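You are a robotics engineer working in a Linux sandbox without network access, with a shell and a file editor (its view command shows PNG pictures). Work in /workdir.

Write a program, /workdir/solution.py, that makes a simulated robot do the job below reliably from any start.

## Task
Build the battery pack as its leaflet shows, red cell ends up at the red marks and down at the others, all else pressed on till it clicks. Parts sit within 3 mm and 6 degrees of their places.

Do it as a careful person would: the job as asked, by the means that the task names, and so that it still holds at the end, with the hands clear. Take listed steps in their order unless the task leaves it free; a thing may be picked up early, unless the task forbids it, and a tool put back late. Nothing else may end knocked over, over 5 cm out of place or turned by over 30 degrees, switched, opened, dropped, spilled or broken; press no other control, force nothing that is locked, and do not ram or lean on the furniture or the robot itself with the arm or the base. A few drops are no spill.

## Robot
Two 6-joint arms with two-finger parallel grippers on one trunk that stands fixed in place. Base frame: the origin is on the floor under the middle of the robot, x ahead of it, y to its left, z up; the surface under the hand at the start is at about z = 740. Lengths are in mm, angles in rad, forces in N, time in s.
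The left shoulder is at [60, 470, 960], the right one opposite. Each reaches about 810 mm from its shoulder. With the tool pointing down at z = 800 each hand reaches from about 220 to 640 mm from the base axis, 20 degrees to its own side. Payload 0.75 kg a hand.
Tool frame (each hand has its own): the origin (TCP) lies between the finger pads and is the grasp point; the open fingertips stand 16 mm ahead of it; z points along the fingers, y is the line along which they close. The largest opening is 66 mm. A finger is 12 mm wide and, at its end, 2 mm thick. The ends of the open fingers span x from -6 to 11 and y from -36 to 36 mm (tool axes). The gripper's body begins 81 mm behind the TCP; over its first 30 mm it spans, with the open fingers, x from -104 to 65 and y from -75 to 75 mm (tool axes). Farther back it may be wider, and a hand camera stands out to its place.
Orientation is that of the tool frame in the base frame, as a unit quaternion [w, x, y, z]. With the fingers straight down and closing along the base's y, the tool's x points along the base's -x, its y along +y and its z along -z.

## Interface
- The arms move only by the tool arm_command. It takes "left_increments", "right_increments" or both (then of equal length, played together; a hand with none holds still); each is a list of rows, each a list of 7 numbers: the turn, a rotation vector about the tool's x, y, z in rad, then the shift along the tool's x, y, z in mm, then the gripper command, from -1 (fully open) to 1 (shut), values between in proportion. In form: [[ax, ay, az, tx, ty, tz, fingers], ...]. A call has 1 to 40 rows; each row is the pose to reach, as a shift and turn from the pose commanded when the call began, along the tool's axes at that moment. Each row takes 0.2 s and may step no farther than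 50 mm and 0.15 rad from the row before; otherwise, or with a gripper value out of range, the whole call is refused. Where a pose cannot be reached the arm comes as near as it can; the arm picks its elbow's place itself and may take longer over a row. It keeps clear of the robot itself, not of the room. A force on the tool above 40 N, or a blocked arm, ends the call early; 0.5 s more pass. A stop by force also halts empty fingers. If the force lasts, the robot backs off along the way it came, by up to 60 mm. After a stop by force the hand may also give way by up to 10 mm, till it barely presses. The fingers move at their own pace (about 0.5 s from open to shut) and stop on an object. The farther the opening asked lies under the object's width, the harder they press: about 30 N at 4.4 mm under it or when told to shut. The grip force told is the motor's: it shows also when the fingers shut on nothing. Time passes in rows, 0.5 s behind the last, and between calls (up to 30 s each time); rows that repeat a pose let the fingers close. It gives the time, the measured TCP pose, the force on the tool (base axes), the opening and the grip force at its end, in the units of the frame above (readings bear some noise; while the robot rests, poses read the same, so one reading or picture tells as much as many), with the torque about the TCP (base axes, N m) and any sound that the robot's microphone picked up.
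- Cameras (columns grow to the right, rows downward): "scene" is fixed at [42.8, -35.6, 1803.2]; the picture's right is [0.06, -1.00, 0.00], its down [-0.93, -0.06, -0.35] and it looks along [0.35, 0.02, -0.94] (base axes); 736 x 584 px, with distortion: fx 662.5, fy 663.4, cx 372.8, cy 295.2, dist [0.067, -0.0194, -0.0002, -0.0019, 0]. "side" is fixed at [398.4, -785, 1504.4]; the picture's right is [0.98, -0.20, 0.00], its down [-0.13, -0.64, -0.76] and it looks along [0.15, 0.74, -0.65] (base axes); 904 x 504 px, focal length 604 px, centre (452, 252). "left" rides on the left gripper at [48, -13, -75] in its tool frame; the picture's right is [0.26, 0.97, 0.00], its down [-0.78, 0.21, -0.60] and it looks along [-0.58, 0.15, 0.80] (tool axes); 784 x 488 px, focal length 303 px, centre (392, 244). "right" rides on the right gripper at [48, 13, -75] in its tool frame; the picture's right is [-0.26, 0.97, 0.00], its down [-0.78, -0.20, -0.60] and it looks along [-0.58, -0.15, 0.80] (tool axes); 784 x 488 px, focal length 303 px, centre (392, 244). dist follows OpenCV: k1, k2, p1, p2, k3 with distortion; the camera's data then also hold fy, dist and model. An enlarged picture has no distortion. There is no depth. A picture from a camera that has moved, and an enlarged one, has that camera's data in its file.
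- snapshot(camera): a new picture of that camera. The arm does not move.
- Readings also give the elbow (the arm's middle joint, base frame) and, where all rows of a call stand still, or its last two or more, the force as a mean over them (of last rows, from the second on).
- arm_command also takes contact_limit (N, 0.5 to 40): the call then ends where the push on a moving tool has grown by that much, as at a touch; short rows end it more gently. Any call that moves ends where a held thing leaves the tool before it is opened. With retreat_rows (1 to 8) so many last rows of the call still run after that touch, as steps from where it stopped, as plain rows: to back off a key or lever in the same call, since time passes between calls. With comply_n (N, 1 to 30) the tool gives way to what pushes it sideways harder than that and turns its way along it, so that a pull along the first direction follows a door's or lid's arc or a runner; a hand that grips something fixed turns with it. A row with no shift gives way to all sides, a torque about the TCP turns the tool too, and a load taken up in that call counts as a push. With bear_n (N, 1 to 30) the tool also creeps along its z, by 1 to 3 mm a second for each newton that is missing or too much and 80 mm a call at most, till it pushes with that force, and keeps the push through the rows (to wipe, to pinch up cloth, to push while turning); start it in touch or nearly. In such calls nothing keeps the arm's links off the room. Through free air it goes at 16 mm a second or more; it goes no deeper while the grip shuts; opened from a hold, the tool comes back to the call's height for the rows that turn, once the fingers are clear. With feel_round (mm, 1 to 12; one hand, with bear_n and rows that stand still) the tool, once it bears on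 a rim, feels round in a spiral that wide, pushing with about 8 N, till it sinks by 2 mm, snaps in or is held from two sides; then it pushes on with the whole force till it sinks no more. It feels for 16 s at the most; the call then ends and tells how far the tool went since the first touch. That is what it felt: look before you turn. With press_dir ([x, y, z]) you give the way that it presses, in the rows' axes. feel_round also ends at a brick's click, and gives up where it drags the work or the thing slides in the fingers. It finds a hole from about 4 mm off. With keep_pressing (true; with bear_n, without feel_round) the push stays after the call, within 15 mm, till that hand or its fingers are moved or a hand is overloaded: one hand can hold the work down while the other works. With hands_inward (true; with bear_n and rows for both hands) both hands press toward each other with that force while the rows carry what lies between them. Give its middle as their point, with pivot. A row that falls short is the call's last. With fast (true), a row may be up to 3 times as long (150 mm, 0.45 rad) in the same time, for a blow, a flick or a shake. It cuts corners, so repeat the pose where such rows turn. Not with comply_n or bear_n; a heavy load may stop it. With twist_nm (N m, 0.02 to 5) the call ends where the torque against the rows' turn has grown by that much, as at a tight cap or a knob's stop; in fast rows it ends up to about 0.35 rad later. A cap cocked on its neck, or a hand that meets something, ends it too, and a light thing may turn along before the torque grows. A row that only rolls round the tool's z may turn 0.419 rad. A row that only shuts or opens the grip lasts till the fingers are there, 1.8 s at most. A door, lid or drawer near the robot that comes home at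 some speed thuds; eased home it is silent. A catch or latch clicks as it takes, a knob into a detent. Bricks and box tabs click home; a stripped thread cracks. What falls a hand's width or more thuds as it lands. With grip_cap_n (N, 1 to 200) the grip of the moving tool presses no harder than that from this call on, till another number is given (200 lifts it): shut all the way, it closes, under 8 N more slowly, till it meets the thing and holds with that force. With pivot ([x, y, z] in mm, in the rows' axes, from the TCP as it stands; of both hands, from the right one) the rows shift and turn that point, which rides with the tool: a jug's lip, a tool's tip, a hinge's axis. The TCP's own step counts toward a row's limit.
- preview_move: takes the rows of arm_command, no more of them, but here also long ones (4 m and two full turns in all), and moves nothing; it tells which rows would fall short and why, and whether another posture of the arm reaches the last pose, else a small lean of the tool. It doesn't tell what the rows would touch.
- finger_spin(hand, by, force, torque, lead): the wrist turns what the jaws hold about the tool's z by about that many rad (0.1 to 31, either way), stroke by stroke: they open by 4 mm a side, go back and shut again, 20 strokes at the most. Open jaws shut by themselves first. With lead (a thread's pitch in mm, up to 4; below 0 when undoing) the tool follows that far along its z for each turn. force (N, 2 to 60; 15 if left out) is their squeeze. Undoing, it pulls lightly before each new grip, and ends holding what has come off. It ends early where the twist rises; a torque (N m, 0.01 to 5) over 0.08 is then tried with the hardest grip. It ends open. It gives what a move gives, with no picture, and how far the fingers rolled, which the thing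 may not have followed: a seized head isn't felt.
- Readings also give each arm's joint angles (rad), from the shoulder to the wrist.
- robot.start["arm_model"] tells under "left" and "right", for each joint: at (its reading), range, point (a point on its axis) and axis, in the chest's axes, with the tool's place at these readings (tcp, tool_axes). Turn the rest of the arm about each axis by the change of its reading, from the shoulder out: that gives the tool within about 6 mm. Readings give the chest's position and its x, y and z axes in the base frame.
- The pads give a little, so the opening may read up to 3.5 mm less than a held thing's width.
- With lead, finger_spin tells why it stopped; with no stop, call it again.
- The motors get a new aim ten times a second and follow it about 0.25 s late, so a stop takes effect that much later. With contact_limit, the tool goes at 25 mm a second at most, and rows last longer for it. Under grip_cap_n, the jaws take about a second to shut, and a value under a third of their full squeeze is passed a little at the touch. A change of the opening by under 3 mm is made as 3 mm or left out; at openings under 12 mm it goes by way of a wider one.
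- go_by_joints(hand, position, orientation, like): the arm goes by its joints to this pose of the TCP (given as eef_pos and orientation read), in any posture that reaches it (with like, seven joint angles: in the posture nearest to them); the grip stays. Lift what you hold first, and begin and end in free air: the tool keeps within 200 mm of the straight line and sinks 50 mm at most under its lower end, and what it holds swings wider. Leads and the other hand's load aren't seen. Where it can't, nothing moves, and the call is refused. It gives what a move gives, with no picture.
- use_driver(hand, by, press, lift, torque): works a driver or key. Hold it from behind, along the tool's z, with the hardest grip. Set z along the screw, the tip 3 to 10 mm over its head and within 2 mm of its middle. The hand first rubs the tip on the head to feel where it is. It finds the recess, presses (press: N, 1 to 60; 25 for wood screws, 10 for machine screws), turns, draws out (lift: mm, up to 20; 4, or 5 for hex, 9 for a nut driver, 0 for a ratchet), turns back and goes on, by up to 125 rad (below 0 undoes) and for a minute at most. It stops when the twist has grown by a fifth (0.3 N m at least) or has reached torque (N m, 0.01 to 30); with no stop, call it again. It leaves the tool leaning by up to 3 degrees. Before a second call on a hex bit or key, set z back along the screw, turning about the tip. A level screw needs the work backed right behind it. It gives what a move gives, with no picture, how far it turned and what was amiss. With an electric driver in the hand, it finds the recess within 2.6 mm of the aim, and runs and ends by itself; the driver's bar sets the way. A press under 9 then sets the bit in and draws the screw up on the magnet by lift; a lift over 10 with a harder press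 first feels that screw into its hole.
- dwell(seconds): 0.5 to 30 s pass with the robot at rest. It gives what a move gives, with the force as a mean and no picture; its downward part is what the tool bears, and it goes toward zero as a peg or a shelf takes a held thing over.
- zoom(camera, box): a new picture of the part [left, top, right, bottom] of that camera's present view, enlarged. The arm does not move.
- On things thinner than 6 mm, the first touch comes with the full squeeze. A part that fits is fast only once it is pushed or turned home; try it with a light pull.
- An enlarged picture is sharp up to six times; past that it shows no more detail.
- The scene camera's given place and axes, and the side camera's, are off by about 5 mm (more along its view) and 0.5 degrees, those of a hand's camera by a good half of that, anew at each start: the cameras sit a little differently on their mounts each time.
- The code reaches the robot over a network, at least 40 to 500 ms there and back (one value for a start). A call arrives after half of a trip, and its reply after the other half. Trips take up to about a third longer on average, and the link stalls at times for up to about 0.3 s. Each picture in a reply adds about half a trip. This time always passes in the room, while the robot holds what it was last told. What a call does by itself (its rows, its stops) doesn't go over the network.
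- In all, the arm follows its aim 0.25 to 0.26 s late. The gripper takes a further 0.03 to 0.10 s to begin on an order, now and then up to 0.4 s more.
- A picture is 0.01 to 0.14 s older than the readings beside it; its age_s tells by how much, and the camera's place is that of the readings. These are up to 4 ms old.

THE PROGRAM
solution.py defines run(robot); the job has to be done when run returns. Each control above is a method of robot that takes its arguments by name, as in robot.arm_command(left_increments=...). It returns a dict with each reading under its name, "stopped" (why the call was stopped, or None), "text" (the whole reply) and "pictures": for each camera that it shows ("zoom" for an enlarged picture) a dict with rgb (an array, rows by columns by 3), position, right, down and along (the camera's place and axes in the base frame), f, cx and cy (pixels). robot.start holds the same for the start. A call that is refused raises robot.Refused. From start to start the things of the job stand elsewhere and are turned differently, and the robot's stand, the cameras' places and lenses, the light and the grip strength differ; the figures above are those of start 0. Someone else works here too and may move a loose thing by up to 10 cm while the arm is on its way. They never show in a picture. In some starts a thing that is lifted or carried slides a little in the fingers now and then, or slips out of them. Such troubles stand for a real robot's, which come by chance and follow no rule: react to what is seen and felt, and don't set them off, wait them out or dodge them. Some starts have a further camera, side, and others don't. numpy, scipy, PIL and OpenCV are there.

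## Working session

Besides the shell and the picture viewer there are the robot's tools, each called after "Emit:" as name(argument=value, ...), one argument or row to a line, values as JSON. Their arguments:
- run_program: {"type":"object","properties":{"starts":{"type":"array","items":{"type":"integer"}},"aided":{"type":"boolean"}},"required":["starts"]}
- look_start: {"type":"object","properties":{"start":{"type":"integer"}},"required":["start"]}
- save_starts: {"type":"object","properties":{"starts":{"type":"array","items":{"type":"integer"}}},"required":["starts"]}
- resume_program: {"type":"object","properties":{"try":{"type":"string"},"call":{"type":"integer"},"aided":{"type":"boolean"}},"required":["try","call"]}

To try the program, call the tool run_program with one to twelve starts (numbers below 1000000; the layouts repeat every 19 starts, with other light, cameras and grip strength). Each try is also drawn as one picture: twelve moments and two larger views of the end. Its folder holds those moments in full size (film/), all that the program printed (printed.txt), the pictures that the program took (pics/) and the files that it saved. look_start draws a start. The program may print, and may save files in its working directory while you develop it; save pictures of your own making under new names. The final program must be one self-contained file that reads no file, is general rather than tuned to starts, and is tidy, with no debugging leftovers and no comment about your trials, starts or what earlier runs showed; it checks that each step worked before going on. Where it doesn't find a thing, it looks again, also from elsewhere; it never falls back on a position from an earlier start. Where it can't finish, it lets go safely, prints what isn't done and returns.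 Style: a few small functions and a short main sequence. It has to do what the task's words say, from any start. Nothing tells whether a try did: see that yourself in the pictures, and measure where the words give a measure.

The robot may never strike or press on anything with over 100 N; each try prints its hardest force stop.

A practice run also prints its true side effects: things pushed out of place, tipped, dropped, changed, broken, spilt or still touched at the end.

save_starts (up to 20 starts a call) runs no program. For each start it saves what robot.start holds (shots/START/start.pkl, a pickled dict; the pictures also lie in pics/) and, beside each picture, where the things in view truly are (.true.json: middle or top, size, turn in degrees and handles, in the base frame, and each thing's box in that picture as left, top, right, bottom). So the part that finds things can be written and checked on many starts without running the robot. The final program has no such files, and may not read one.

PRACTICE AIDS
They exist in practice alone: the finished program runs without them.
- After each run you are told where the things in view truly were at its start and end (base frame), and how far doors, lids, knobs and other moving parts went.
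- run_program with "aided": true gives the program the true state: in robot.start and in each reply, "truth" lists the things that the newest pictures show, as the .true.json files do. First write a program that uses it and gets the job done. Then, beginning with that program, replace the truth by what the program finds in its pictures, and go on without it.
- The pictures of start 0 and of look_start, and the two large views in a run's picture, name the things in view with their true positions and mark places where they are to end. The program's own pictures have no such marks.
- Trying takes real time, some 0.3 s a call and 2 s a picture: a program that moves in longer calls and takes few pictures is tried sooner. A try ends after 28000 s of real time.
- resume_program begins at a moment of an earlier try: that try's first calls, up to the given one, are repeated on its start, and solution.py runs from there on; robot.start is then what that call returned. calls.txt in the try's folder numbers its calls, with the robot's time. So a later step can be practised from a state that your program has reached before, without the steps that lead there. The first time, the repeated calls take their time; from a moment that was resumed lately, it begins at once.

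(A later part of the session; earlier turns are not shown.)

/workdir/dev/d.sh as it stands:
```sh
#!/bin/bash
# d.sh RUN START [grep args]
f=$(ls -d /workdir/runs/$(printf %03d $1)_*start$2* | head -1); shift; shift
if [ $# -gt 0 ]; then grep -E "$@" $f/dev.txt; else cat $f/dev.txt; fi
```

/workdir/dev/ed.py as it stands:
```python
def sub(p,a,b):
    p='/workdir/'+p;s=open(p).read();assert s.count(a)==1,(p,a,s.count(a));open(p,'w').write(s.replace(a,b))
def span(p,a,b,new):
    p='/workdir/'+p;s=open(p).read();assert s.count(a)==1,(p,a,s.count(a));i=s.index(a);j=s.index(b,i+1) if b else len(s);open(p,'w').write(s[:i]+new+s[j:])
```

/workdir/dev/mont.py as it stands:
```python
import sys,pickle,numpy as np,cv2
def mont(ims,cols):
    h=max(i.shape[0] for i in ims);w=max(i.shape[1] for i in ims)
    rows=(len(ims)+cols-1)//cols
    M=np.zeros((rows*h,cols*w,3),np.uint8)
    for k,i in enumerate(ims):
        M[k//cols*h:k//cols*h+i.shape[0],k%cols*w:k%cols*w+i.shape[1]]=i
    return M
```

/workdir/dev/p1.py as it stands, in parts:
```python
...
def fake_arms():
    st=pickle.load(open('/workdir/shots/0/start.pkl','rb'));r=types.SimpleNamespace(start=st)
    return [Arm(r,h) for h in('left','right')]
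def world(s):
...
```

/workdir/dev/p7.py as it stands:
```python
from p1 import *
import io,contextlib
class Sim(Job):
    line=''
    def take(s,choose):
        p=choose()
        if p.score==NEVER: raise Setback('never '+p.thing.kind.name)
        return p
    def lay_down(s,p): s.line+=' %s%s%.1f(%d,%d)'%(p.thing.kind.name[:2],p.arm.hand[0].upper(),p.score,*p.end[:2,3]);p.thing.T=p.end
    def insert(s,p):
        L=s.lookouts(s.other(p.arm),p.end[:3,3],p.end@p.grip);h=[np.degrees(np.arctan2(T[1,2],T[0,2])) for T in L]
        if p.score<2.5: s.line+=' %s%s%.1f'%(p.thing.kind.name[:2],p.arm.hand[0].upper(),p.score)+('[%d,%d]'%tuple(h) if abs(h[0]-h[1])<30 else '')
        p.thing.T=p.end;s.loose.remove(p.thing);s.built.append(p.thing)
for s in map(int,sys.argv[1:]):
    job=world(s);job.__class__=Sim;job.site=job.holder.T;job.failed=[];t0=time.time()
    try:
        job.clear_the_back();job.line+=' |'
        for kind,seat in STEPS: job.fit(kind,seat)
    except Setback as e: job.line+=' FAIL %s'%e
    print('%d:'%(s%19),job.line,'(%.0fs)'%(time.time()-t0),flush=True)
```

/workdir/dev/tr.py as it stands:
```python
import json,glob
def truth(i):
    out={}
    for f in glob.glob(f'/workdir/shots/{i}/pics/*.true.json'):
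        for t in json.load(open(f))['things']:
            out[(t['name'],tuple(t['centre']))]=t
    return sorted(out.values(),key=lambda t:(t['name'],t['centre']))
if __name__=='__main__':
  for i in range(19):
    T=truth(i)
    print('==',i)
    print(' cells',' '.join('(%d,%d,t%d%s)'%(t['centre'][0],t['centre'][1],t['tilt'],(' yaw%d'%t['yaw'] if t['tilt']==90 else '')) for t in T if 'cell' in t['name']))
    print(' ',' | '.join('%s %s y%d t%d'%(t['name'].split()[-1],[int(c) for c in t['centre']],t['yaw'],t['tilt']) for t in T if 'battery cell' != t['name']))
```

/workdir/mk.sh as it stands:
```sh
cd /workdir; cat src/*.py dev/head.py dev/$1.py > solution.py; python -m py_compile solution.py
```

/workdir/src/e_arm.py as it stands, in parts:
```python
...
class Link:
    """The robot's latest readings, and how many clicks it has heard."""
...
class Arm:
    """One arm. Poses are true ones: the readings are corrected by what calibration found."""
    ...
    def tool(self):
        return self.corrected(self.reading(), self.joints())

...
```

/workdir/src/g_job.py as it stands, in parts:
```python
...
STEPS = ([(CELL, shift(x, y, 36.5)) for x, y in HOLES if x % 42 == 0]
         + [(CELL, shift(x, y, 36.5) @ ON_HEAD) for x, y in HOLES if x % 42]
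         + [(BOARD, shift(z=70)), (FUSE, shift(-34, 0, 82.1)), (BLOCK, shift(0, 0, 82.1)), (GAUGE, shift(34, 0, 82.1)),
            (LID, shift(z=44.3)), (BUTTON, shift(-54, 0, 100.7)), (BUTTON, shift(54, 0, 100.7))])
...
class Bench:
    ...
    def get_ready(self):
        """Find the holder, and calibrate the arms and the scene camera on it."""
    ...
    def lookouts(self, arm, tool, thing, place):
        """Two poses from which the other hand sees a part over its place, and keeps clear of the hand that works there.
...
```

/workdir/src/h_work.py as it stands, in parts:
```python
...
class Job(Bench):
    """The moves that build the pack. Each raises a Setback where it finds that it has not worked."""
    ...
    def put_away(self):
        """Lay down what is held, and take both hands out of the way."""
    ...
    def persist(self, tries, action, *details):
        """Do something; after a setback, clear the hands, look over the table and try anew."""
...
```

```bash
cd /workdir/dev && ln -sf dev/d.sh ../d.sh; python - <<'E'
from ed import *
sub('p1.py',"    return [Arm(r,h) for h in('left','right')]","    link=Link(r);return [Arm(link,h) for h in('left','right')]")
span('p7.py',"        L=s.lookouts(","        if p.score<2.5","""        p.arm.link.reply=dict(p.arm.link.reply,**{p.arm.hand+'_width':p.width});L=s.lookouts(p.arm,p.tool(),p.thing,p.end);h=[np.degrees(np.arctan2(T[1,2],T[0,2])) for T in L]
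""")
E
cat ed.py; sed -n 8,14p p7.py; (python p7.py 19 20 21 22 23 24 25 26 27 > o1 2>&1 &) ; timeout 500 python p7.py 28 29 30 31 32 33 34 35 36 37 > o2 2>&1; sleep 5; cat o1 o2
```

```text
def sub(p,a,b):
    p='/workdir/'+p;s=open(p).read();assert s.count(a)==1,(p,a,s.count(a));open(p,'w').write(s.replace(a,b))
def span(p,a,b,new):
    p='/workdir/'+p;s=open(p).read();assert s.count(a)==1,(p,a,s.count(a));i=s.index(a);j=s.index(b,i+1) if b else len(s);open(p,'w').write(s[:i]+new+s[j:])
        return p
    def lay_down(s,p): s.line+=' %s%s%.1f(%d,%d)'%(p.thing.kind.name[:2],p.arm.hand[0].upper(),p.score,*p.end[:2,3]);p.thing.T=p.end
    def insert(s,p):
        L=s.lookouts(s.other(p.arm),p.end[:3,3],p.end@p.grip);h=[np.degrees(np.arctan2(T[1,2],T[0,2])) for T in L]
        if p.score<2.5: s.line+=' %s%s%.1f'%(p.thing.kind.name[:2],p.arm.hand[0].upper(),p.score)+('[%d,%d]'%tuple(h) if abs(h[0]-h[1])<30 else '')
        p.thing.T=p.end;s.loose.remove(p.thing);s.built.append(p.thing)
for s in map(int,sys.argv[1:]):
Traceback (most recent call last):
  File "/workdir/dev/p7.py", line 15, in <module>
    job=world(s);job.__class__=Sim;job.site=job.holder.T;job.failed=[];t0=time.time()
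  File "/workdir/dev/p1.py", line 12, in world
    job=Job.__new__(Job);job.arms=fake_arms();job.holder=Thing(HOLDER,H);job.loose=things[1:];job.built=[];job.survey=Survey(stitch(tiles(s)),C)
                                  ~~~~~~~~~^^
  File "/workdir/dev/p1.py", line 6, in fake_arms
    return [Arm(r,h) for h in('left','right')]
            ~~~^^^^^
  File "/workdir/src/e_arm.py", line 71, in __init__
    self.link, self.robot, self.hand, self.side = link, link.robot, hand, 1 if hand == "left" else -1
                                                        ^^^^^^^^^^
AttributeError: 'types.SimpleNamespace' object has no attribute 'robot'
Traceback (most recent call last):
  File "/workdir/dev/p7.py", line 15, in <module>
    job=world(s);job.__class__=Sim;job.site=job.holder.T;job.failed=[];t0=time.time()
  File "/workdir/dev/p1.py", line 12, in world
    job=Job.__new__(Job);job.arms=fake_arms();job.holder=Thing(HOLDER,H);job.loose=things[1:];job.built=[];job.survey=Survey(stitch(tiles(s)),C)
                                  ~~~~~~~~~^^
  File "/workdir/dev/p1.py", line 6, in fake_arms
    return [Arm(r,h) for h in('left','right')]
            ~~~^^^^^
  File "/workdir/src/e_arm.py", line 71, in __init__
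    self.link, self.robot, self.hand, self.side = link, link.robot, hand, 1 if hand == "left" else -1
                                                        ^^^^^^^^^^
AttributeError: 'types.SimpleNamespace' object has no attribute 'robot'Traceback (most recent call last):
  File "<stdin>", line 2, in <module>
  File "/workdir/dev/ed.py", line 2, in sub
    p='/workdir/'+p;s=open(p).read();assert s.count(a)==1,(p,a,s.count(a));open(p,'w').write(s.replace(a,b))
                      ~~~~^^^
FileNotFoundError: [Errno 2] No such file or directory: '/workdir/p1.py'
```

```bash
cd /workdir/dev && python - <<'E'
from ed import *
sub('dev/p1.py',"    return [Arm(r,h) for h in('left','right')]","    link=Link(r);return [Arm(link,h) for h in('left','right')]")
span('dev/p7.py',"        L=s.lookouts(","        if p.score<2.5","""        p.arm.link.reply=dict(p.arm.link.reply,**{p.arm.hand+'_width':p.width});L=s.lookouts(p.arm,p.tool(),p.thing,p.end);h=[np.degrees(np.arctan2(T[1,2],T[0,2])) for T in L]
""")
E
(python p7.py 19 20 21 22 23 24 25 26 27 > o1 2>&1 &) ; timeout 550 python p7.py 28 29 30 31 32 33 34 35 36 37 > o2 2>&1; sleep 5; cat o1 o2
```

```text
0:  hoR4.8(386,-112) fuR2.2(407,56) hoR6.8(512,-30) | ceL1.1(361,187) gaL0.5(391,58) (17s)
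1:  hoR4.7(362,104) ceL5.1(350,-76) buL2.9(361,224) hoR6.7(512,-30) | gaL4.6(362,73) (21s)
2:  hoR4.8(554,-280) buR3.2(397,-123) hoR6.8(512,-30) | gaL4.6(379,58) buR3.4(398,-124) (12s)
3:  | boR4.9(410,-124) fuL3.7(364,80) gaL2.1(367,82) buL3.2(374,56) (5s)
4:  hoR4.8(386,-88) ceL5.1(362,44) fuL-0.5(360,209) hoR6.8(512,-30) | gaL4.6(403,10) (19s)
5:  | gaL3.5(403,-4) buR3.3(397,-171) (5s)
6:  hoR4.8(386,-112) ceL5.1(362,56) fuL1.2(352,-28) hoR6.8(512,-30) | ceL3.4(362,140) ceL2.7(362,140) gaR4.6(403,-112) (20s)
9:  | ceL3.1(362,56) gaL3.5(371,61) buR3.4(374,56) buR3.4(398,-124) (7s)
10:  hoL3.2(362,164) gaR3.6(551,-274) hoL5.1(512,-30) | fuL3.7(364,213) buR3.0(398,-124) (13s)
11:  hoR4.8(386,-88) fuR3.1(352,-172) gaR2.9(350,-225) hoR6.8(512,-30) | (17s)
12:  | gaL4.5(362,85) buR3.4(362,79) buR3.4(397,-111) (5s)
13:  | (4s)
14:  hoR4.8(386,-40) ceL5.1(398,44) fuL1.8(359,212) hoR6.8(512,-30) | gaL4.6(379,58) (18s)
15:  | gaL-2.0(362,217) gaL2.5(392,-109) buR3.2(410,-112) (5s)
16:  | liR5.0(530,-256) buR3.4(398,-124) (5s)
17:  hoR4.8(362,56) gaR2.2(344,-162) hoR6.8(512,-30) | buR3.4(374,56) (12s)
18:  | gaL4.3(362,61) (4s)
```

```bash
cd /workdir && cat dev/o1 | tail -2; cat dev/x16.py; cat dev/o.py
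```

```text
6:  hoR4.8(386,-112) ceL5.1(362,56) fuL1.2(352,-28) hoR6.8(512,-30) | ceL3.4(362,140) ceL2.7(362,140) gaR4.6(403,-112) (20s)
7:  | ceL3.7(362,32) fuL3.7(362,34) gaL4.5(403,-16) buR3.4(398,-172) (6s)
_bend=Arm.bend;_press=Arm.press;REC=[None]
def rec(arm,tag):
    job=REC[0];point=apply(arm.tool(),TIP)-10*Z;o=job.other(arm)
    vs=[arm.look(point,40)]+([o.look(point,42)] if norm(o.tool()[:3,3]-point)<320 else [])
    pickle.dump(dict(tag=tag,views=[(v.m,v.T) for v in vs],hands=[(a.tool(),a.width()) for a in job.arms],hand=arm.hand,holder=job.holder.T,n=len(job.built),grip=job.carried and job.carried.grip,F=arm.read('ft_force'),clicks=job.link.clicks),open('press%d.pkl'%vs[0].m,'wb'))
def press(arm,point,most):
    rec(arm,'start')
    def bend(a,step): _bend(a,step);rec(a,'step')
    Arm.bend=bend
    try: _press(arm,point,most)
    finally: Arm.bend=_bend
Arm.press=press
def dev_main(robot):
    job=REC[0]=Job(robot);job.get_ready()
    STEPS[1:10]=[]
    for kind,seat in STEPS: job.persist(3,job.fit,kind,seat)
    job.put_away()
import sys,cv2,glob,pickle
sys.path.insert(0,'/workdir/dev')
from mont import mont
d=sorted(glob.glob('/workdir/runs/%03d_*'%int(sys.argv[1].split(':')[0])+('start%s*'%sys.argv[1].split(':')[1] if ':' in sys.argv[1] else '')))[0]
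cols=int(sys.argv[2]);sc=float(sys.argv[3]);ims=[]
L=pickle.load(open(d+'/log.pkl','rb'));files=sorted(glob.glob(d+'/pics/*_zoom.png'),key=lambda f:int(f.split('/')[-1].split('_')[0]));Z=dict(zip([l[4] for l in L if l[1]=='zoom'][::-1],files[::-1]))
for n in sys.argv[4:]:
    f=(n[-1]!='r' and glob.glob(d+'/o%03d.jpg'%int(n))) or [Z[int(n.rstrip('r'))]]
    im=cv2.imread(f[0])
    if f[0].endswith('png'): im=(255*(im/255)**.7).astype('uint8');cv2.putText(im,n,(5,18),0,.6,(0,0,255),2)
    ims.append(cv2.resize(im,None,fx=sc,fy=sc,interpolation=cv2.INTER_AREA))
cv2.imwrite('/workdir/v/a.png',mont(ims,cols))
```

```bash
cd /workdir && cat > dev/x19.py <<'E'
def dev_main(robot):
    job=Job(robot);job.get_ready();job.persist(4,job.clear_the_back)
    STEPS[1:10]=[]
    for kind,seat in STEPS: job.persist(4,job.fit,kind,seat)
    job.put_away()
E
bash mk.sh x19
```

```text
(no output)
```

Emit:
run_program(
  starts=[32,35,50,56],
)

```text
start 32: the program ran to its end; ended at 403 s after 371 calls; force stops 0; side effects: pack cell is still touched; picture: runs/029_start32/film.png
truly, at the start (base frame, mm): battery cell middle [556.0, 234.0, 783.0], turned -90.0 degrees; battery cell middle [556.0, 90.0, 783.0], turned -90.0 degrees; battery cell middle [400.0, 142.0, 783.0], turned -161.0 degrees; battery cell middle [496.0, 282.0, 783.0], turned -90.0 degrees; battery cell middle [537.0, 151.0, 783.0], turned 48.0 degrees; battery cell middle [457.0, 202.0, 783.0], turned -169.0 degrees; battery cell middle [556.0, 186.0, 783.0], turned -90.0 degrees; battery cell middle [421.0, 57.0, 783.0], turned 115.0 degrees; battery cell middle [556.0, 282.0, 783.0], turned -90.0 degrees; battery cell middle [460.0, 254.0, 783.0], turned -177.0 degrees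; protection board middle [466.0, -220.0, 767.0], turned -90.0 degrees; blade fuse middle [311.0, -29.0, 756.0], turned 163.0 degrees; terminal block middle [599.0, 45.0, 765.0], turned -71.0 degrees; charge gauge middle [354.0, -64.0, 759.0], turned -60.0 degrees; battery lid middle [582.0, -187.0, 781.0], turned -106.0 degrees; release button middle [279.0, 18.0, 749.0], turned -156.0 degrees
truly, at the end (base frame, mm): battery cell middle [556.0, 234.0, 783.0], turned -90.0 degrees; battery cell middle [556.0, 89.0, 784.0], turned -88.0 degrees; battery cell middle [400.0, 142.0, 783.0], turned -161.0 degrees; battery cell middle [496.0, 282.0, 783.0], turned -90.0 degrees; battery cell middle [537.0, 151.0, 783.0], turned 48.0 degrees; battery cell middle [457.0, 202.0, 783.0], turned -169.0 degrees; battery cell middle [556.0, 186.0, 783.0], turned -89.0 degrees; battery cell middle [500.0, 11.0, 787.0], turned 82.0 degrees; battery cell middle [556.0, 282.0, 783.0], turned -90.0 degrees; battery cell middle [460.0, 254.0, 783.0], turned -177.0 degrees; protection board middle [511.0, -31.0, 827.0], turned -89.0 degrees; blade fuse middle [510.0, 3.0, 835.0], turned 90.0 degrees; terminal block middle [599.0, 45.0, 765.0], turned -72.0 degrees; charge gauge middle [354.0, -64.0, 759.0], turned -13.0 degrees; battery lid middle [582.0, -187.0, 781.0], turned -107.0 degrees; release button middle [279.0, 18.0, 749.0], turned -156.0 degrees
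setback: the terminal block is out of reach
setback: the fingers do not get down to the terminal block
setback: the fingers do not get down to the terminal block
setback: the fingers do not get down to the terminal block
<run_path>.Setback: too many setbacks

start 35: the program ran to its end; ended at 1038 s after 999 calls; force stops 0; side effects: none; picture: runs/029_start35/film.png
truly, at the start (base frame, mm): battery cell middle [585.0, 236.0, 783.0], turned 125.0 degrees; battery cell middle [556.0, 90.0, 783.0], turned -90.0 degrees; battery cell middle [455.0, 121.0, 783.0], turned -69.0 degrees; battery cell middle [496.0, 282.0, 783.0], turned -90.0 degrees; battery cell middle [556.0, 138.0, 783.0], turned -90.0 degrees; battery cell middle [496.0, 186.0, 783.0], turned -90.0 degrees; battery cell middle [556.0, 186.0, 783.0], turned -90.0 degrees; battery cell middle [384.0, 52.0, 783.0], turned 10.0 degrees; battery cell middle [556.0, 282.0, 783.0], turned -90.0 degrees; battery cell middle [429.0, 217.0, 783.0], turned 167.0 degrees; protection board middle [466.0, -220.0, 767.0], turned -90.0 degrees; blade fuse middle [404.0, -103.0, 756.0], turned 28.0 degrees; terminal block middle [450.0, -98.0, 765.0], turned 89.0 degrees; charge gauge middle [317.0, 43.0, 759.0], turned 83.0 degrees; battery lid middle [594.0, -255.0, 781.0], turned 81.0 degrees; release button middle [303.0, 120.0, 758.0], turned 164.0 degrees
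truly, at the end (base frame, mm): battery cell middle [585.0, 236.0, 783.0], turned 125.0 degrees; battery cell middle [556.0, 90.0, 783.0], turned -90.0 degrees; battery cell middle [455.0, 121.0, 783.0], turned -69.0 degrees; battery cell middle [496.0, 282.0, 783.0], turned -90.0 degrees; battery cell middle [556.0, 138.0, 783.0], turned -90.0 degrees; battery cell middle [496.0, 185.0, 783.0], turned -89.0 degrees; battery cell middle [556.0, 186.0, 783.0], turned -90.0 degrees; battery cell middle [502.0, 15.0, 787.0], turned 48.0 degrees; battery cell middle [556.0, 282.0, 783.0], turned -90.0 degrees; battery cell middle [429.0, 217.0, 783.0], turned 167.0 degrees; protection board middle [513.0, -28.0, 827.0], turned -90.0 degrees; blade fuse middle [513.0, 6.0, 836.0], turned 92.0 degrees; terminal block middle [513.0, -28.0, 839.0], turned 91.0 degrees; charge gauge middle [513.0, -62.0, 839.0], turned -91.0 degrees; battery lid middle [513.0, -28.0, 825.0], turned -90.0 degrees; release button middle [513.0, -82.0, 853.0], turned -90.0 degrees
setback: the fingers do not get down to the lid
setback: the lid is not seen in the fingers
setback: the button is not seen in the fingers

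start 50: the program ran to its end; ended at 1117 s after 845 calls; force stops 0; side effects: none; picture: runs/029_start50/film.png
truly, at the start (base frame, mm): battery cell middle [612.0, 217.0, 783.0], turned -18.0 degrees; battery cell middle [556.0, 90.0, 783.0], turned -90.0 degrees; battery cell middle [463.0, 149.0, 783.0], turned 34.0 degrees; battery cell middle [496.0, 282.0, 783.0], turned -90.0 degrees; battery cell middle [595.0, 116.0, 783.0], turned 28.0 degrees; battery cell middle [465.0, 199.0, 783.0], turned -16.0 degrees; battery cell middle [556.0, 186.0, 783.0], turned -90.0 degrees; battery cell middle [428.0, 89.0, 783.0], turned -177.0 degrees; battery cell middle [556.0, 282.0, 783.0], turned -90.0 degrees; battery cell middle [496.0, 234.0, 783.0], turned -90.0 degrees; protection board middle [466.0, -220.0, 767.0], turned -90.0 degrees; blade fuse middle [322.0, -62.0, 756.0], turned -90.0 degrees; terminal block middle [313.0, 26.0, 765.0], turned 151.0 degrees; charge gauge middle [616.0, 286.0, 759.0], turned 18.0 degrees; battery lid middle [540.0, -305.0, 781.0], turned 86.0 degrees; release button middle [444.0, -59.0, 758.0], turned -160.0 degrees
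truly, at the end (base frame, mm): battery cell middle [612.0, 217.0, 783.0], turned -18.0 degrees; battery cell middle [556.0, 90.0, 783.0], turned -90.0 degrees; battery cell middle [463.0, 149.0, 783.0], turned 34.0 degrees; battery cell middle [496.0, 282.0, 783.0], turned -90.0 degrees; battery cell middle [595.0, 116.0, 783.0], turned 28.0 degrees; battery cell middle [465.0, 199.0, 783.0], turned -16.0 degrees; battery cell middle [556.0, 186.0, 783.0], turned -90.0 degrees; battery cell middle [501.0, 13.0, 787.0], turned 174.0 degrees; battery cell middle [556.0, 282.0, 783.0], turned -90.0 degrees; battery cell middle [496.0, 234.0, 783.0], turned -90.0 degrees; protection board middle [510.0, -29.0, 827.0], turned -91.0 degrees; blade fuse middle [511.0, 5.0, 835.0], turned 91.0 degrees; terminal block middle [510.0, -29.0, 839.0], turned 89.0 degrees; charge gauge middle [510.0, -63.0, 839.0], turned -91.0 degrees; battery lid middle [510.0, -29.0, 825.0], turned -90.0 degrees; release button middle [510.0, 25.0, 853.0], turned 90.0 degrees
setback: the lid is not seen in the fingers

start 56: the program ran to its end; ended at 507 s after 491 calls; force stops 0; side effects: pack cell is still touched; pack cell is still touched; picture: runs/029_start56/film.png
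truly, at the start (base frame, mm): battery cell middle [598.0, 234.0, 783.0], turned 97.0 degrees; battery cell middle [556.0, 90.0, 783.0], turned -90.0 degrees; battery cell middle [496.0, 138.0, 783.0], turned -90.0 degrees; battery cell middle [496.0, 282.0, 783.0], turned -90.0 degrees; battery cell middle [595.0, 123.0, 783.0], turned 138.0 degrees; battery cell middle [496.0, 186.0, 783.0], turned -90.0 degrees; battery cell middle [556.0, 186.0, 783.0], turned -90.0 degrees; battery cell middle [424.0, 38.0, 783.0], turned 118.0 degrees; battery cell middle [556.0, 282.0, 783.0], turned -90.0 degrees; battery cell middle [432.0, 207.0, 783.0], turned -134.0 degrees; protection board middle [466.0, -220.0, 767.0], turned -90.0 degrees; blade fuse middle [366.0, -136.0, 756.0], turned -6.0 degrees; terminal block middle [329.0, 130.0, 765.0], turned 59.0 degrees; charge gauge middle [603.0, 170.0, 759.0], turned -87.0 degrees; battery lid middle [354.0, -54.0, 781.0], turned 150.0 degrees; release button middle [328.0, -146.0, 758.0], turned -108.0 degrees
truly, at the end (base frame, mm): battery cell middle [598.0, 234.0, 783.0], turned 97.0 degrees; battery cell middle [556.0, 90.0, 783.0], turned -90.0 degrees; battery cell middle [496.0, 138.0, 783.0], turned -90.0 degrees; battery cell middle [496.0, 282.0, 783.0], turned -90.0 degrees; battery cell middle [589.0, 123.0, 784.0], turned 139.0 degrees; battery cell middle [496.0, 186.0, 783.0], turned -90.0 degrees; battery cell middle [558.0, 185.0, 784.0], turned -79.0 degrees; battery cell middle [501.0, 10.0, 787.0], turned 62.0 degrees; battery cell middle [556.0, 282.0, 783.0], turned -90.0 degrees; battery cell middle [432.0, 207.0, 783.0], turned -134.0 degrees; protection board middle [511.0, -32.0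, 827.0], turned -90.0 degrees; blade fuse middle [511.0, 2.0, 835.0], turned 90.0 degrees; terminal block middle [511.0, -32.0, 839.0], turned 90.0 degrees; charge gauge middle [677.0, 149.0, 748.0], turned 178.0 degrees; battery lid middle [354.0, -54.0, 781.0], turned 150.0 degrees; release button middle [328.0, -146.0, 758.0], turned -103.0 degrees
setback: the gauge is not in the fingers
setback: the fingers do not get down to the gauge
setback: the fingers do not get down to the gauge
setback: the fingers do not get down to the gauge
<run_path>.Setback: too many setbacks
```

```bash
cd /workdir; bash d.sh 29 35 | cut -c1-200 | sed -n '3,200p'
```

```text
93 116s   locate cell q0.83 [384.4  49.4 782.8] moved [-0.2  0.3 -3.4  0.2 -0.1 -0.8] [93]
97 120s    lower 3 [ 0.   0.  -0.1] [  0.8  -0.8 -26.7] [-0.2, 0.5, 2.0]
105 126s    lower 7 [ 0.4  0.3 -0.1] [-0.7  0.3  1.2] [-2.5, -5.0, 3.2]
108 131s TAKEN cell right final 7.0 w 18.4 17.0 lean30 head11 camdn tiltY0 [384.  50. 784.] -> lean30 head45 camdn tiltY-0 [500.   9. 788.] tip [ 0.  -3.4 16.7]
114 137s   sight q0.68 part [ 0.1 -0.1 -1.3 -0.9 -2.   1.5] pack [-0.1  0.2 -0.1 -0.1 -0.1  0.1] [114, 113]
118 142s    lower 4 [ 0.2 -0.2 -0.4] [  0.7   2.3 -49.2] [-3.4, -3.5, 2.1]
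120 142s   sight q0.71 part [0.  0.1 1.  0.2 0.3 0.1] pack [-0.1 -0.3 -0.1 -0.2  0.   0.1] [120, 119]
134 155s    lower 14 [-0.6  0.4  0.1] [-1.3 -2.3 -0.5] [-1.0, -1.1, 9.0]
140 161s   sight q0.78 part [-0.   0.2 -1.9  0.   1.   1.4] pack [ 0.   0.2  0.2 -0.2  0.7  0.6] [140, 139]
140 161s   inspect True [ 0.   0.1 -2.1] [-0.  -0.4  0.7]
140 161s BUILT 1 cell
145 168s   locate board q0.79 [ 465.8 -222.9  768.3] moved [ 0.8 -1.   0.3 -0.7  0.8 -1.4] [145]
148 172s    lower 2 [-0.2 -0.3  0.1] [  1.1  -1.2 -29.6] [0.0, 0.6, 2.7]
157 179s    lower 8 [-0.1 -0.3  0.3] [1.5 0.  1.7] [0.0, -0.7, 4.0]
160 183s TAKEN board right final 7.0 w 21 20.8 lean30 head90 camup tiltY0 [ 466. -224.  764.] -> lean30 head90 camup tiltY-0 [510. -32. 821.] tip [-2.4  0.   4.4]
169 193s   sight q0.72 part [-0.5  0.6 -0.   0.4 -0.  -4.5] pack [ 0.  -0.   0.2  0.5 -0.1  0.2] [169, 165, 168]
174 200s    lower 5 [ 0.  -0.4 -0.2] [ 0.1  0.5 -5.4] [-3.0, -2.3, 2.7]
176 200s   sight q0.72 part [-0.1 -0.4 -0.   0.2  0.1 -0.4] pack [ 0.  -0.3  0.1 -0.   0.2  0.2] [176, 175]
185 209s    heard  snap
186 211s    press 10 F 20.9 miss [-0.5 -0.7 -0. ] [-0.2  0.4  0.6]
192 216s   sight q0.73 part [-0.1  0.4  0.   0.1 -0.1  0.2] pack [ 0.   0.2  0.2 -0.5 -0.1  0.1] [192, 191]
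192 216s   inspect True [-0.2 -0.1 -0.1] [0.  0.4 0.2]
192 216s BUILT 2 board
198 227s   locate fuse q0.88 [ 402.8 -104.4  756.2] moved [ 3.7  2.9  0.9 -1.9  2.   0. ] [198]
202 232s    lower 3 [ 0.2 -0.1  0.4] [  0.7   0.9 -28.3] [-5.9, -2.8, 3.8]
214 241s    lower 11 [-0.5 -0.   0.2] [ 0.4 -0.3 -0.6] [-6.9, -4.2, 4.1]
217 246s TAKEN fuse right final 4.7 w 19.0 18.0 lean45 head118 camdn tiltY-0 [ 404. -104.  756.] -> lean44 head1 camup tiltY-0 [510.   2. 833.] tip [0.  1.5 5.6]
224 254s   sight q0.74 part [ 0.3 -4.2 -0.4 -0.2 -1.2  0.6] pack [ 0.   0.3 -0.  -0.4 -0.1  0.5] [224, 223]
232 261s    lower 8 [-1.5  1.4 -1.1] [-0.1  0.1 -7.5] [2.4, 4.9, 3.0]
234 261s   sight q0.73 part [-0.   0.   0.2 -0.3  0.5  0.3] pack [-0.1  0.  -0.1  0.1  0.6  0.2] [234, 233]
256 281s    heard  snap
257 282s    press 23 F 21.8 miss [-2.   1.2 -0.7] [-0.  -0.1 -0.3]
263 287s   sight q0.59 part [ 1.9 -0.7  0.5  0.1 -0.3  0.7] pack [ 0.1 -0.1 -0.1  0.3  0.1  0.2] [263, 262]
263 287s   inspect True [-0.6 -1.9  0.6] [-0.2  0.1  0.5]
263 287s BUILT 3 fuse
269 297s   locate terminal block q0.97 [451.9 -98.2 765. ] moved [ 2.8  0.3 -0.1  0.7  3.2 -1.1] [269]
274 303s    lower 4 [0.1 0.2 0.1] [  0.7   0.3 -27. ] [-0.7, -0.1, 2.9]
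282 309s    lower 7 [ 0.1 -0.3 -0.2] [0.7 0.2 1.6] [-3.2, -2.0, 2.3]
285 314s TAKEN terminal block right final 7.0 w 30 29.5 lean31 head89 camup tiltY1 [ 451. -101.  760.] -> lean30 head90 camup tiltY-0 [510. -31. 833.] tip [ 2.3 -0.   4.5]
291 320s   sight q0.83 part [-1.2  2.9 -0.4  0.4 -0.2 -0.1] pack [ 0.1  0.1 -0.1  0.7  0.   0.5] [291, 290]
294 324s    lower 3 [ 0.9 -1.6 -0.9] [  2.1  -0.5 -14.8] [1.9, 1.6, 2.6]
296 324s   sight q0.82 part [ 0.1  0.1 -0.1  0.  -0.  -0.2] pack [-0.1  0.   0.   0.  -0.1 -0.1] [296, 295]
299 327s    lower 3 [ 0.7 -1.6 -0.7] [ 0.9 -0.1 -7.4] [-5.0, -3.7, 5.5]
301 327s   sight q0.81 part [ 0.1 -0.   0.  -0.  -0.1 -0. ] pack [ 0.  -0.1 -0.  -0.   0.  -0. ] [301, 300]
307 334s    heard  snap
308 335s    press 7 F 17.0 miss [ 0.2 -1.  -0.4] [-0.8 -0.7  0.6]
314 340s   sight q0.86 part [-0.1 -0.1  0.5  0.7  1.   0.7] pack [-0.  -0.  -0.1  0.8  1.   0.5] [314, 313]
314 340s   inspect True [-0.1  0.1  0.6] [-0.   0.   0.1]
314 340s BUILT 4 terminal block
320 348s   locate gauge q0.89 [316.2  40.  760.5] moved [-1.2  0.2  0.3 -0.3 -0.   1.5] [320]
325 354s    lower 4 [0.2 0.  0. ] [ -0.9  -0.4 -26.2] [0.1, -0.2, 3.2]
333 360s    lower 7 [ 0.1  0.7 -0.1] [ 0.5 -0.3 -0.4] [-0.7, -1.9, 3.4]
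336 365s TAKEN gauge right final 6.7 w 24 23.0 lean14 head109 camup tiltY-0 [315.  46. 759.] -> lean75 head90 camdn tiltY-0 [511. -64. 833.] tip [ 4.8 -0.   8.6]
336 365s refused go_by_joints it found no way there; nothing moved
343 374s   sight q0.66 part [-1.5  0.1 -2.3  0.3 -0.2  0.1] pack [-0.   0.2  0.1 -0.6  0.2  0.1] [344, 343]
347 379s    lower 4 [-0.6  0.9  2.4] [  0.3  -0.1 -18.7] [-6.5, -3.1, 3.6]
349 379s   sight q0.69 part [-0.5 -0.6  0.8  0.2 -0.8 -0.3] pack [ 0.2 -0.2 -0.   0.5 -0.3  0.2] [350, 349]
357 387s    lower 8 [-0.5  0.7  2.1] [-0.8  0.  -7.4] [-6.1, -2.5, 4.5]
359 387s   sight q0.75 part [ 0.5 -0.  -0.  -0.3  0.3  0.1] pack [-0.1  0.1 -0.1  0.   0.3 -0.2] [360, 359]
366 394s    heard  snap
367 395s    press 8 F 16.1 miss [-1.1  0.4  1.3] [-1.5 -0.7 -0.2]
373 401s   sight q0.74 part [ 0.1 -0.1 -1.4  1.5  0.2  0.2] pack [-0.2 -0.2  0.6  1.4  0.4  0.2] [374, 373]
373 401s   inspect True [ 0.1 -0.2 -1.9] [-0.3  0.  -0.2]
373 401s BUILT 5 gauge
378 410s   locate lid q0.72 [ 593.3 -257.8  779.6] moved [-1.6  0.8 -0.1 -2.8  1.  -2.2] [379]
383 417s    lower 4 [ 0.4 -0.   0.2] [ -0.4   1.2 -27.4] [1.7, 0.5, 3.2]
392 424s    lower 8 [-0.5  0.2  0.3] [-0.   0.5  0.8] [-0.9, -0.6, 2.1]
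395 429s TAKEN lid right relay 5.0 w 54 53.2 lean24 head81 camup tiltY0 [ 596. -258.  752.] -> lean23 head90 camup tiltY0 [ 482. -268.  751.] tip [ 1.7 -0.  40.4]
408 442s    lower 10 [-0.5  0.1  0.8] [ -1.7   0.1 -10.7] [-4.1, -2.8, 13.5]
412 448s LAID lid [ 483.7 -268.   781.1]
415 450s   locate lid q0.74 [ 481.4 -268.8  784.8] moved [-0.4 11.2  0.3 -2.3 -0.8  3.7] [416]
418 453s   locate lid q0.76 [ 481.3 -268.3  784.9] moved [ 0.2 -0.2 -0.1 -0.1  0.5  0. ] [419]
423 459s    lower 4 [ 0.1 -0.6  0.1] [  2.1   0.8 -24.7] [-0.9, 0.3, 2.9]
427 462s    lower 3 [0.3 1.7 0.5] [ -2.5   0.9 -15.3] [-0.7, -2.6, 13.2]
427 462s take SETBACK the fingers do not get down to the lid
427 462s fit SETBACK the fingers do not get down to the lid
446 471s STOCK holder [  0.    0.  -89.4] [512.6 -29.8 751. ] li[ 484 -271  782] bu[303 118 758] bu[329 -60 758]
449 484s   locate lid q0.69 [ 478.3 -267.9  784.3] moved [ 1.4 10.4  0.2 -5.5  3.5  2.3] [450]
452 487s   locate lid q0.76 [ 478.3 -267.7  784.1] moved [ 0.2 -0.  -0.1 -0.   0.2 -0.2] [453]
457 493s    lower 4 [ 0.2 -0.5  0. ] [  1.4   1.7 -25.5] [-5.4, -2.7, 2.1]
465 499s    lower 7 [-0.4  0.6 -0.4] [0.6 0.6 1.4] [-1.6, -1.8, 3.1]
468 504s TAKEN lid right final 6.4 w 54 53.2 lean31 head-109 camup tiltY11 [ 472. -267.  755.] -> lean30 head91 camup tiltY-0 [513. -30. 795.] tip [-3.  -0.  39.9]
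469 506s refused go_by_joints it found no way there; nothing moved
479 518s   sight q0.65 part [-0.1  0.7 -0.2  0.  -1.8 -0.9] pack [ 0.  -0.  -0.2 -0.5  0.8 -1.5] [481, 477, 480]
481 522s    lower 2 [ 0.6 -0.7 -0.1] [  0.2   0.9 -41.5] [3.7, 1.9, 2.3]
486 526s   sight q0.43 part [ 0.1 -0.6 -0.1  0.3 -0.1  0.4] pack [-0.2  0.1 -0.3  0.5 -0.4  0.1] [488, 484, 487]
491 533s   sight q0.63 part [ 0.1 -0.5 -0.3  0.3  0.2  0.4] pack [ 0.3  0.   0.1 -0.1  0.7 -0.2] [493, 489, 492]
500 542s    lower 9 [ 0.4 -0.4 -0.1] [  0.3  -0.5 -26.9] [-12.9, -8.3, -0.1]
502 544s    lower 2 [0.1 0.1 0. ] [  0.1  -0.1 -15. ] [2.5, 2.1, 3.0]
507 548s   sight q0.48 part [-0.1  0.1  0.1 -0.1  0.  -0.1] pack [ 0.1 -0.   0.2 -0.3 -0.6  1. ] [509, 505, 508]
510 553s    lower 3 [ 0.6 -0.4  0.2] [ 1.2  0.6 -4.8] [-10.7, -8.0, -0.6]
512 553s   sight q0.60 part [ 0.1  0.1  0.1 -0.  -0.8  0.3] pack [ -0.1  -0.1   1.6   4.4 -11.4   0.5] [514, 513]
519 561s   sight q0.36 part [-0.1  0.5  0.1 -0.3  0.8 -0.5] pack [ 0.2 -0.7 -1.4 -3.9 -2.7 -2.5] [521, 517, 520]
524 567s   sight q0.40 part [-1.1  0.5  0.1 -0.1 -0.1 -0.2] pack [-0.1 -0.4  0.5 -0.  -0.2  1.9] [526, 522, 525]
524 567s insert SETBACK the lid is not seen in the fingers
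524 567s fit SETBACK the lid is not seen in the fingers
528 575s refused go_by_joints it found no way there; nothing moved
551 598s    lower 18 [-2.6 -1.9  0.5] [-2.2  1.9 -5.5] [2.0, -2.3, 17.1]
555 604s LAID lid [ 531.9 -281.4  781.1]
570 607s STOCK holder [  0.   -0.  -89.7] [511.6 -30.2 751. ] li[ 531 -281  781] bu[303 118 758] bu[329 -60 758]
573 619s   locate lid q0.71 [ 525.8 -279.1  783.5] moved [-3.4  6.2 -0.1 -5.7  2.   2.4] [576]
576 622s   locate lid q0.78 [ 525.8 -279.   783.9] moved [ 0.3 -0.3 -0.1 -0.   0.2  0.4] [579]
581 627s    lower 4 [-0.4  0.2  0. ] [  1.7  -0.3 -29.4] [2.2, 0.7, 2.9]
590 634s    lower 8 [ 0.3  0.3 -0.4] [-0.2  0.1 -0.1] [2.1, 1.9, 2.1]
593 639s TAKEN lid right final 6.8 w 54 53.2 lean39 head-70 camup tiltY12 [ 521. -282.  754.] -> lean38 head90 camup tiltY-0 [512. -30. 795.] tip [-3.3  0.  42. ]
594 642s refused go_by_joints it found no way there; nothing moved
604 653s   sight q0.65 part [ 0.4  0.  -0.3  0.6 -1.4  0.7] pack [-0.  -0.1 -0.1 -0.3 -0.1 -1. ] [608, 604, 607]
607 658s    lower 3 [ 0.  -0.1 -0.1] [ -0.1   1.1 -39.9] [-2.4, -1.3, 1.7]
612 663s   sight q0.44 part [-0.1  0.  -0.  -0.2 -0.6 -0.1] pack [-0.1 -0.1 -0.2 -0.1 -0.4 -1.4] [616, 612, 615]
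617 669s   sight q0.66 part [-0.1 -0.1  0.  -0.1 -0.2 -0.1] pack [ 0.2 -0.1  0.2  0.1  0.3  1.3] [621, 617, 620]
621 675s    lower 4 [ 0.1 -0.3  0. ] [ -0.    0.4 -28.9] [3.8, 2.3, 1.4]
623 676s    lower 2 [-0.3 -0.1  0. ] [  1.   -0.6 -16.3] [1.3, -0.5, 2.5]
628 681s   sight q0.46 part [ 0.2 -0.2  0.   0.  -0.1 -0.3] pack [ 0.   0.3 -0.1 -0.4 -0.4  0.3] [632, 628, 631]
634 688s    lower 6 [-0.1  0.3 -0. ] [ 0.3  0.3 -2.7] [-4.0, -3.1, 1.4]
636 688s   sight q0.66 part [ 0.1 -0.1 -0.1  0.   0.5  0.2] pack [-0.1 -0.   0.5 -0.1 -0.3  0.6] [640, 639]
642 694s    heard  snap
643 695s    press 7 F 16.2 miss [-0.   0.3  1.1] [ 0.2 -0.4  0.7]
649 701s   sight q0.64 part [ 0.1  0.1 -1.  -0.2  0.2 -0.3] pack [ 0.  -0.  -0.5 -0.4  0.4  0.1] [653, 652]
649 701s   inspect True [-0.1  0.1 -0.5] [ 0.2  0.1 -0.4]
649 701s BUILT 6 lid
654 708s   locate button q0.90 [328.5 -58.8 757.7] moved [ 2.4 -0.4  0.9 -0.7  1.  -0.3] [658]
659 714s    lower 4 [-0.3  0.   0.1] [  1.4  -1.7 -25.7] [-2.0, 3.2, 2.8]
667 720s    lower 7 [ 0.4 -0.1 -0.1] [ 0.4 -0.3  0.4] [-2.0, 2.4, 2.7]
670 726s TAKEN button left final 5.1 w 22 21.0 lean31 head-89 camdn tiltY-0 [329. -60. 758.] -> lean59 head-90 camup tiltY0 [510.  23. 852.] tip [-1.2  0.   5.3]
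670 726s refused go_by_joints it found no way there; nothing moved
677 734s   sight q0.59 part [ 9.7 -0.5  0.2 -1.1 -0.8 -0.5] pack [ 0.3 -0.  -0.5 -0.3 -0.1 -1. ] [682, 681]
680 738s    lower 3 [ 1.5 -0.3 -1.3] [ -1.5  -0.2 -25.7] [-6.1, 4.1, 8.0]
682 738s   sight q0.65 part [-5.4 -0.  -0.1  0.2 -1.1  1.5] pack [-0.1 -0.1  0.1  0.2  0.1  0.4] [687, 686]
686 741s   sight q0.60 part [ 0.3  0.  -0.2 -0.8  0.3 -0.3] pack [ 0.1 -0.1  0.1 -0.   0.1 -0.2] [691, 690]
689 745s    lower 3 [ 1.5  0.4 -0.8] [  0.7   0.3 -16.1] [-4.4, 2.8, 2.7]
691 745s   sight q0.62 part [ 4.   0.2  0.4  0.7  0.7 -0.9] pack [-0.2  0.2 -0.1  0.1 -0.2  0.2] [696, 695]
693 748s    lower 2 [ 0.8  0.3 -1.1] [ -1.9   0.3 -20.1] [-6.4, 3.9, 11.4]
695 748s   sight q0.60 part [-4.7 -0.2 -0.3 -0.  -0.5  1. ] pack [ 0.2 -0.   0.   0.1  0.4 -0.1] [700, 699]
702 755s   sight q0.39 part [ 2.3  0.1  0.5  0.   0.2 -0.6] pack [-0.   0.3 -0.1 -0.5 -0.3 -0.1] [707, 703, 706]
707 760s   sight q0.30 part [ 0.2  0.2  0.4  0.   0.2 -0.5] pack [-0.  -0.1  0.1 -0.  -0.3  0.1] [712, 708, 711]
707 760s insert SETBACK the button is not seen in the fingers
707 760s fit SETBACK the button is not seen in the fingers
728 784s    lower 15 [ 0.8  0.5 -1. ] [-1.8  1.5 -1.6] [-3.7, 4.4, 13.3]
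732 791s LAID button [387.9  54.4 758. ]
747 794s STOCK holder [ -0.    0.  -90.3] [510.  -30.8 751. ] bu[303 118 758] bu[390  56 758]
750 802s   locate button q0.84 [388.3  54.7 757.8] moved [ 2.  -2.5  0.9 -1.2 -0.8 -0.2] [755]
755 808s    lower 4 [-0.6 -0.2 -0.3] [  1.2  -1.8 -27. ] [-2.2, 2.0, 3.2]
765 815s    lower 9 [0.  0.1 0.1] [ 0.3 -0.5  1.4] [-1.1, 2.1, 2.7]
768 820s TAKEN button left final 5.2 w 22 21.0 lean31 head-120 camdn tiltY-0 [389.  55. 758.] -> lean60 head-90 camup tiltY-0 [510.  23. 852.] tip [-0.4  0.   4.6]
768 820s refused go_by_joints it found no way there; nothing moved
775 829s   sight q0.61 part [ 9.3 -0.2 -0.7 -1.3 -1.3 -0.1] pack [ 0.3 -0.  -0.1  0.  -0.  -0.8] [781, 780]
779 834s    lower 4 [ 0.9  0.3 -2.2] [ -4.1  -3.3 -24.4] [-6.5, 6.6, 13.0]
781 834s   sight q0.58 part [-5.4 -0.3 -0.1 -0.  -0.2  0.4] pack [-0.1 -0.1  0.1  0.5  0.3  0.3] [787, 786]
785 837s   sight q0.55 part [ 0.1  0.2  0.1 -0.  -0.9  0.6] pack [ 0.1  0.1 -0.1 -0.5 -0.3 -0.1] [791, 790]
787 840s    lower 2 [ 2.4  0.7 -1. ] [  0.9  -1.5 -18.2] [-1.4, 0.5, 1.9]
789 840s   sight q0.60 part [-0.7  0.2  0.3  0.4  0.8 -0.8] pack [-0.1  0.2 -0.   0.2  0.  -0. ] [795, 794]
804 853s    lower 15 [ 1.5  0.9 -2.6] [-0.6  0.4 -8.6] [-8.9, 5.1, 11.0]
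806 853s   sight q0.66 part [-0.9  0.  -0.1  0.1 -0.1  0.1] pack [ 0.1  0.   0.   0.2  0.  -0.1] [812, 811]
816 863s    press 10 F 35.1 miss [ 2.1  0.9 -2.7] [-0.8  0.5 -7.7]
823 869s   sight q0.53 part [-4.  -0.8 -0.3  0.4  0.  -0.1] pack [-0.   0.1  0.   0.   0.2  0.1] [829, 825, 828]
829 875s    lower 6 [ 3.1  1.6 -2.8] [ 0.3 -0.  -7.1] [-3.3, 2.7, 2.6]
831 875s   sight q0.55 part [ 7.5 -0.3  1.2 -0.5  0.2  0.3] pack [-0.   0.  -0.1 -0.3 -0.1  0.1] [837, 836]
839 883s    heard  snap
840 884s    press 9 F 21.0 miss [-4.   2.  -4.2] [-0.5  0.5 -0.9]
846 889s   sight q0.54 part [ 6.7  0.   2.4  0.1 -0.2  1.2] pack [-0.   0.   0.4  0.5 -0.8  0.1] [852, 851]
853 897s   sight q0.60 part [-0.4 -0.9  2.4  0.3  0.   0.9] pack [ 0.  -0.1  0.1  0.5 -0.  -0. ] [859, 855, 858]
853 897s   inspect True [ 0.8 -0.5  2.3] [-0.1 -0.   1. ]
853 897s BUILT 7 button
859 905s   locate button q0.86 [301.6 119.  756.8] moved [ 1.9  0.2 -0.3 -0.9  1.  -1.2] [865]
864 911s    lower 4 [-0.1  0.1  0.5] [ -0.2   2.4 -27.5] [-2.4, -5.7, 3.9]
873 918s    lower 8 [-1.2 -0.8  0.2] [ 0.9  0.1 -0.2] [-3.9, -5.4, 3.5]
876 923s TAKEN button right final 5.2 w 22 20.8 lean46 head108 camdn tiltY0 [302. 118. 758.] -> lean44 head90 camup tiltY-0 [511. -85. 852.] tip [-1.  0.  6.]
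883 931s   sight q0.68 part [ 8.5 -0.1 -0.   0.5  2.9  0.3] pack [-0.2  0.2 -0.  -0.  -0.3 -0.7] [889, 888]
884 933s    lower 1 [-5.3 -0.2  0.5] [  0.5   2.1 -19.8] [-6.6, -5.2, 1.4]
886 933s   sight q0.68 part [-2.4  0.1 -0.  -0.1 -0.6 -0.2] pack [-0.1  0.   0.1 -0.1 -0.1 -0.1] [892, 891]
900 946s    lower 14 [-1.3  2.1  1.5] [-3.6 -0.9 -7.9] [-8.3, -5.2, 7.8]
902 946s   sight q0.62 part [ 0.7 -0.  -0.   0.3  0.3  0.3] pack [0.1 0.1 0.  0.3 0.3 0. ] [908, 907]
906 949s   sight q0.69 part [-0.3 -0.   0.1 -0.3 -0.3 -0. ] pack [ 0.2 -0.1 -0.1  0.2  0.1  0.2] [912, 911]
914 957s    lower 8 [-0.8  0.8  0.8] [ 0.6  0.2 -7.6] [3.6, 2.1, 1.4]
916 957s   sight q0.71 part [ 9.1  0.3 -0.8  0.1  1.6 -0.8] pack [-0.2 -0.   0.1 -0.   0.1  0.1] [922, 921]
923 964s   sight q0.46 part [-9.5  0.5  0.2 -0.5 -1.3 -0.1] pack [ 0.1  0.2 -0.  -0.3 -0.1  0.1] [929, 925, 928]
938 978s    lower 15 [-0.7  0.7  0.6] [-0.4 -0.4 -6.4] [2.0, 0.9, 2.8]
940 978s   sight q0.62 part [-4.5 -2.  -0.3  0.2 -0.4  0.2] pack [ 0.1 -0.1  0.1  0.1  0.1 -0.1] [946, 945]
955 992s    press 15 F 33.3 miss [3.2 2.2 1.1] [-1.1  0.6  2. ]
961 997s   sight q0.77 part [-1.1 -1.2 -1.7  0.4  0.3  1.1] pack [ 0.1  0.4 -0.2  0.3  0.5 -0.8] [967, 966]
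961 997s   inspect True [-1.6  1.2 -1.6] [-0.1  0.2  2. ]
975 1016s    lower 8 [0.4 0.4 0. ] [-0.5  1.3 -1.5] [1.2, 1.7, 3.6]
981 1021s    heard  snap
982 1022s    press 7 F 18.9 miss [-0.5  0.3  0.2] [-1.3  1.4 -7.9]
985 1026s   PUSHED right lean15 head14 camup tiltY-0
989 1029s   sight q0.66 part [-1.  -1.4 -0.4 -0.   0.3  2. ] pack [ 0.3 -0.7  0.1  0.6  0.7  1.1] [995, 994]
989 1029s   inspect True [-0.7  1.3 -0.5] [-0.1 -0.1  1.1]
989 1029s BUILT 8 button
```

```bash
cd /workdir && python dev/o.py 29:35 4 .5 681 682 686 687 690 691 695 696 921 922 925 929
```

```text
(no output)
```

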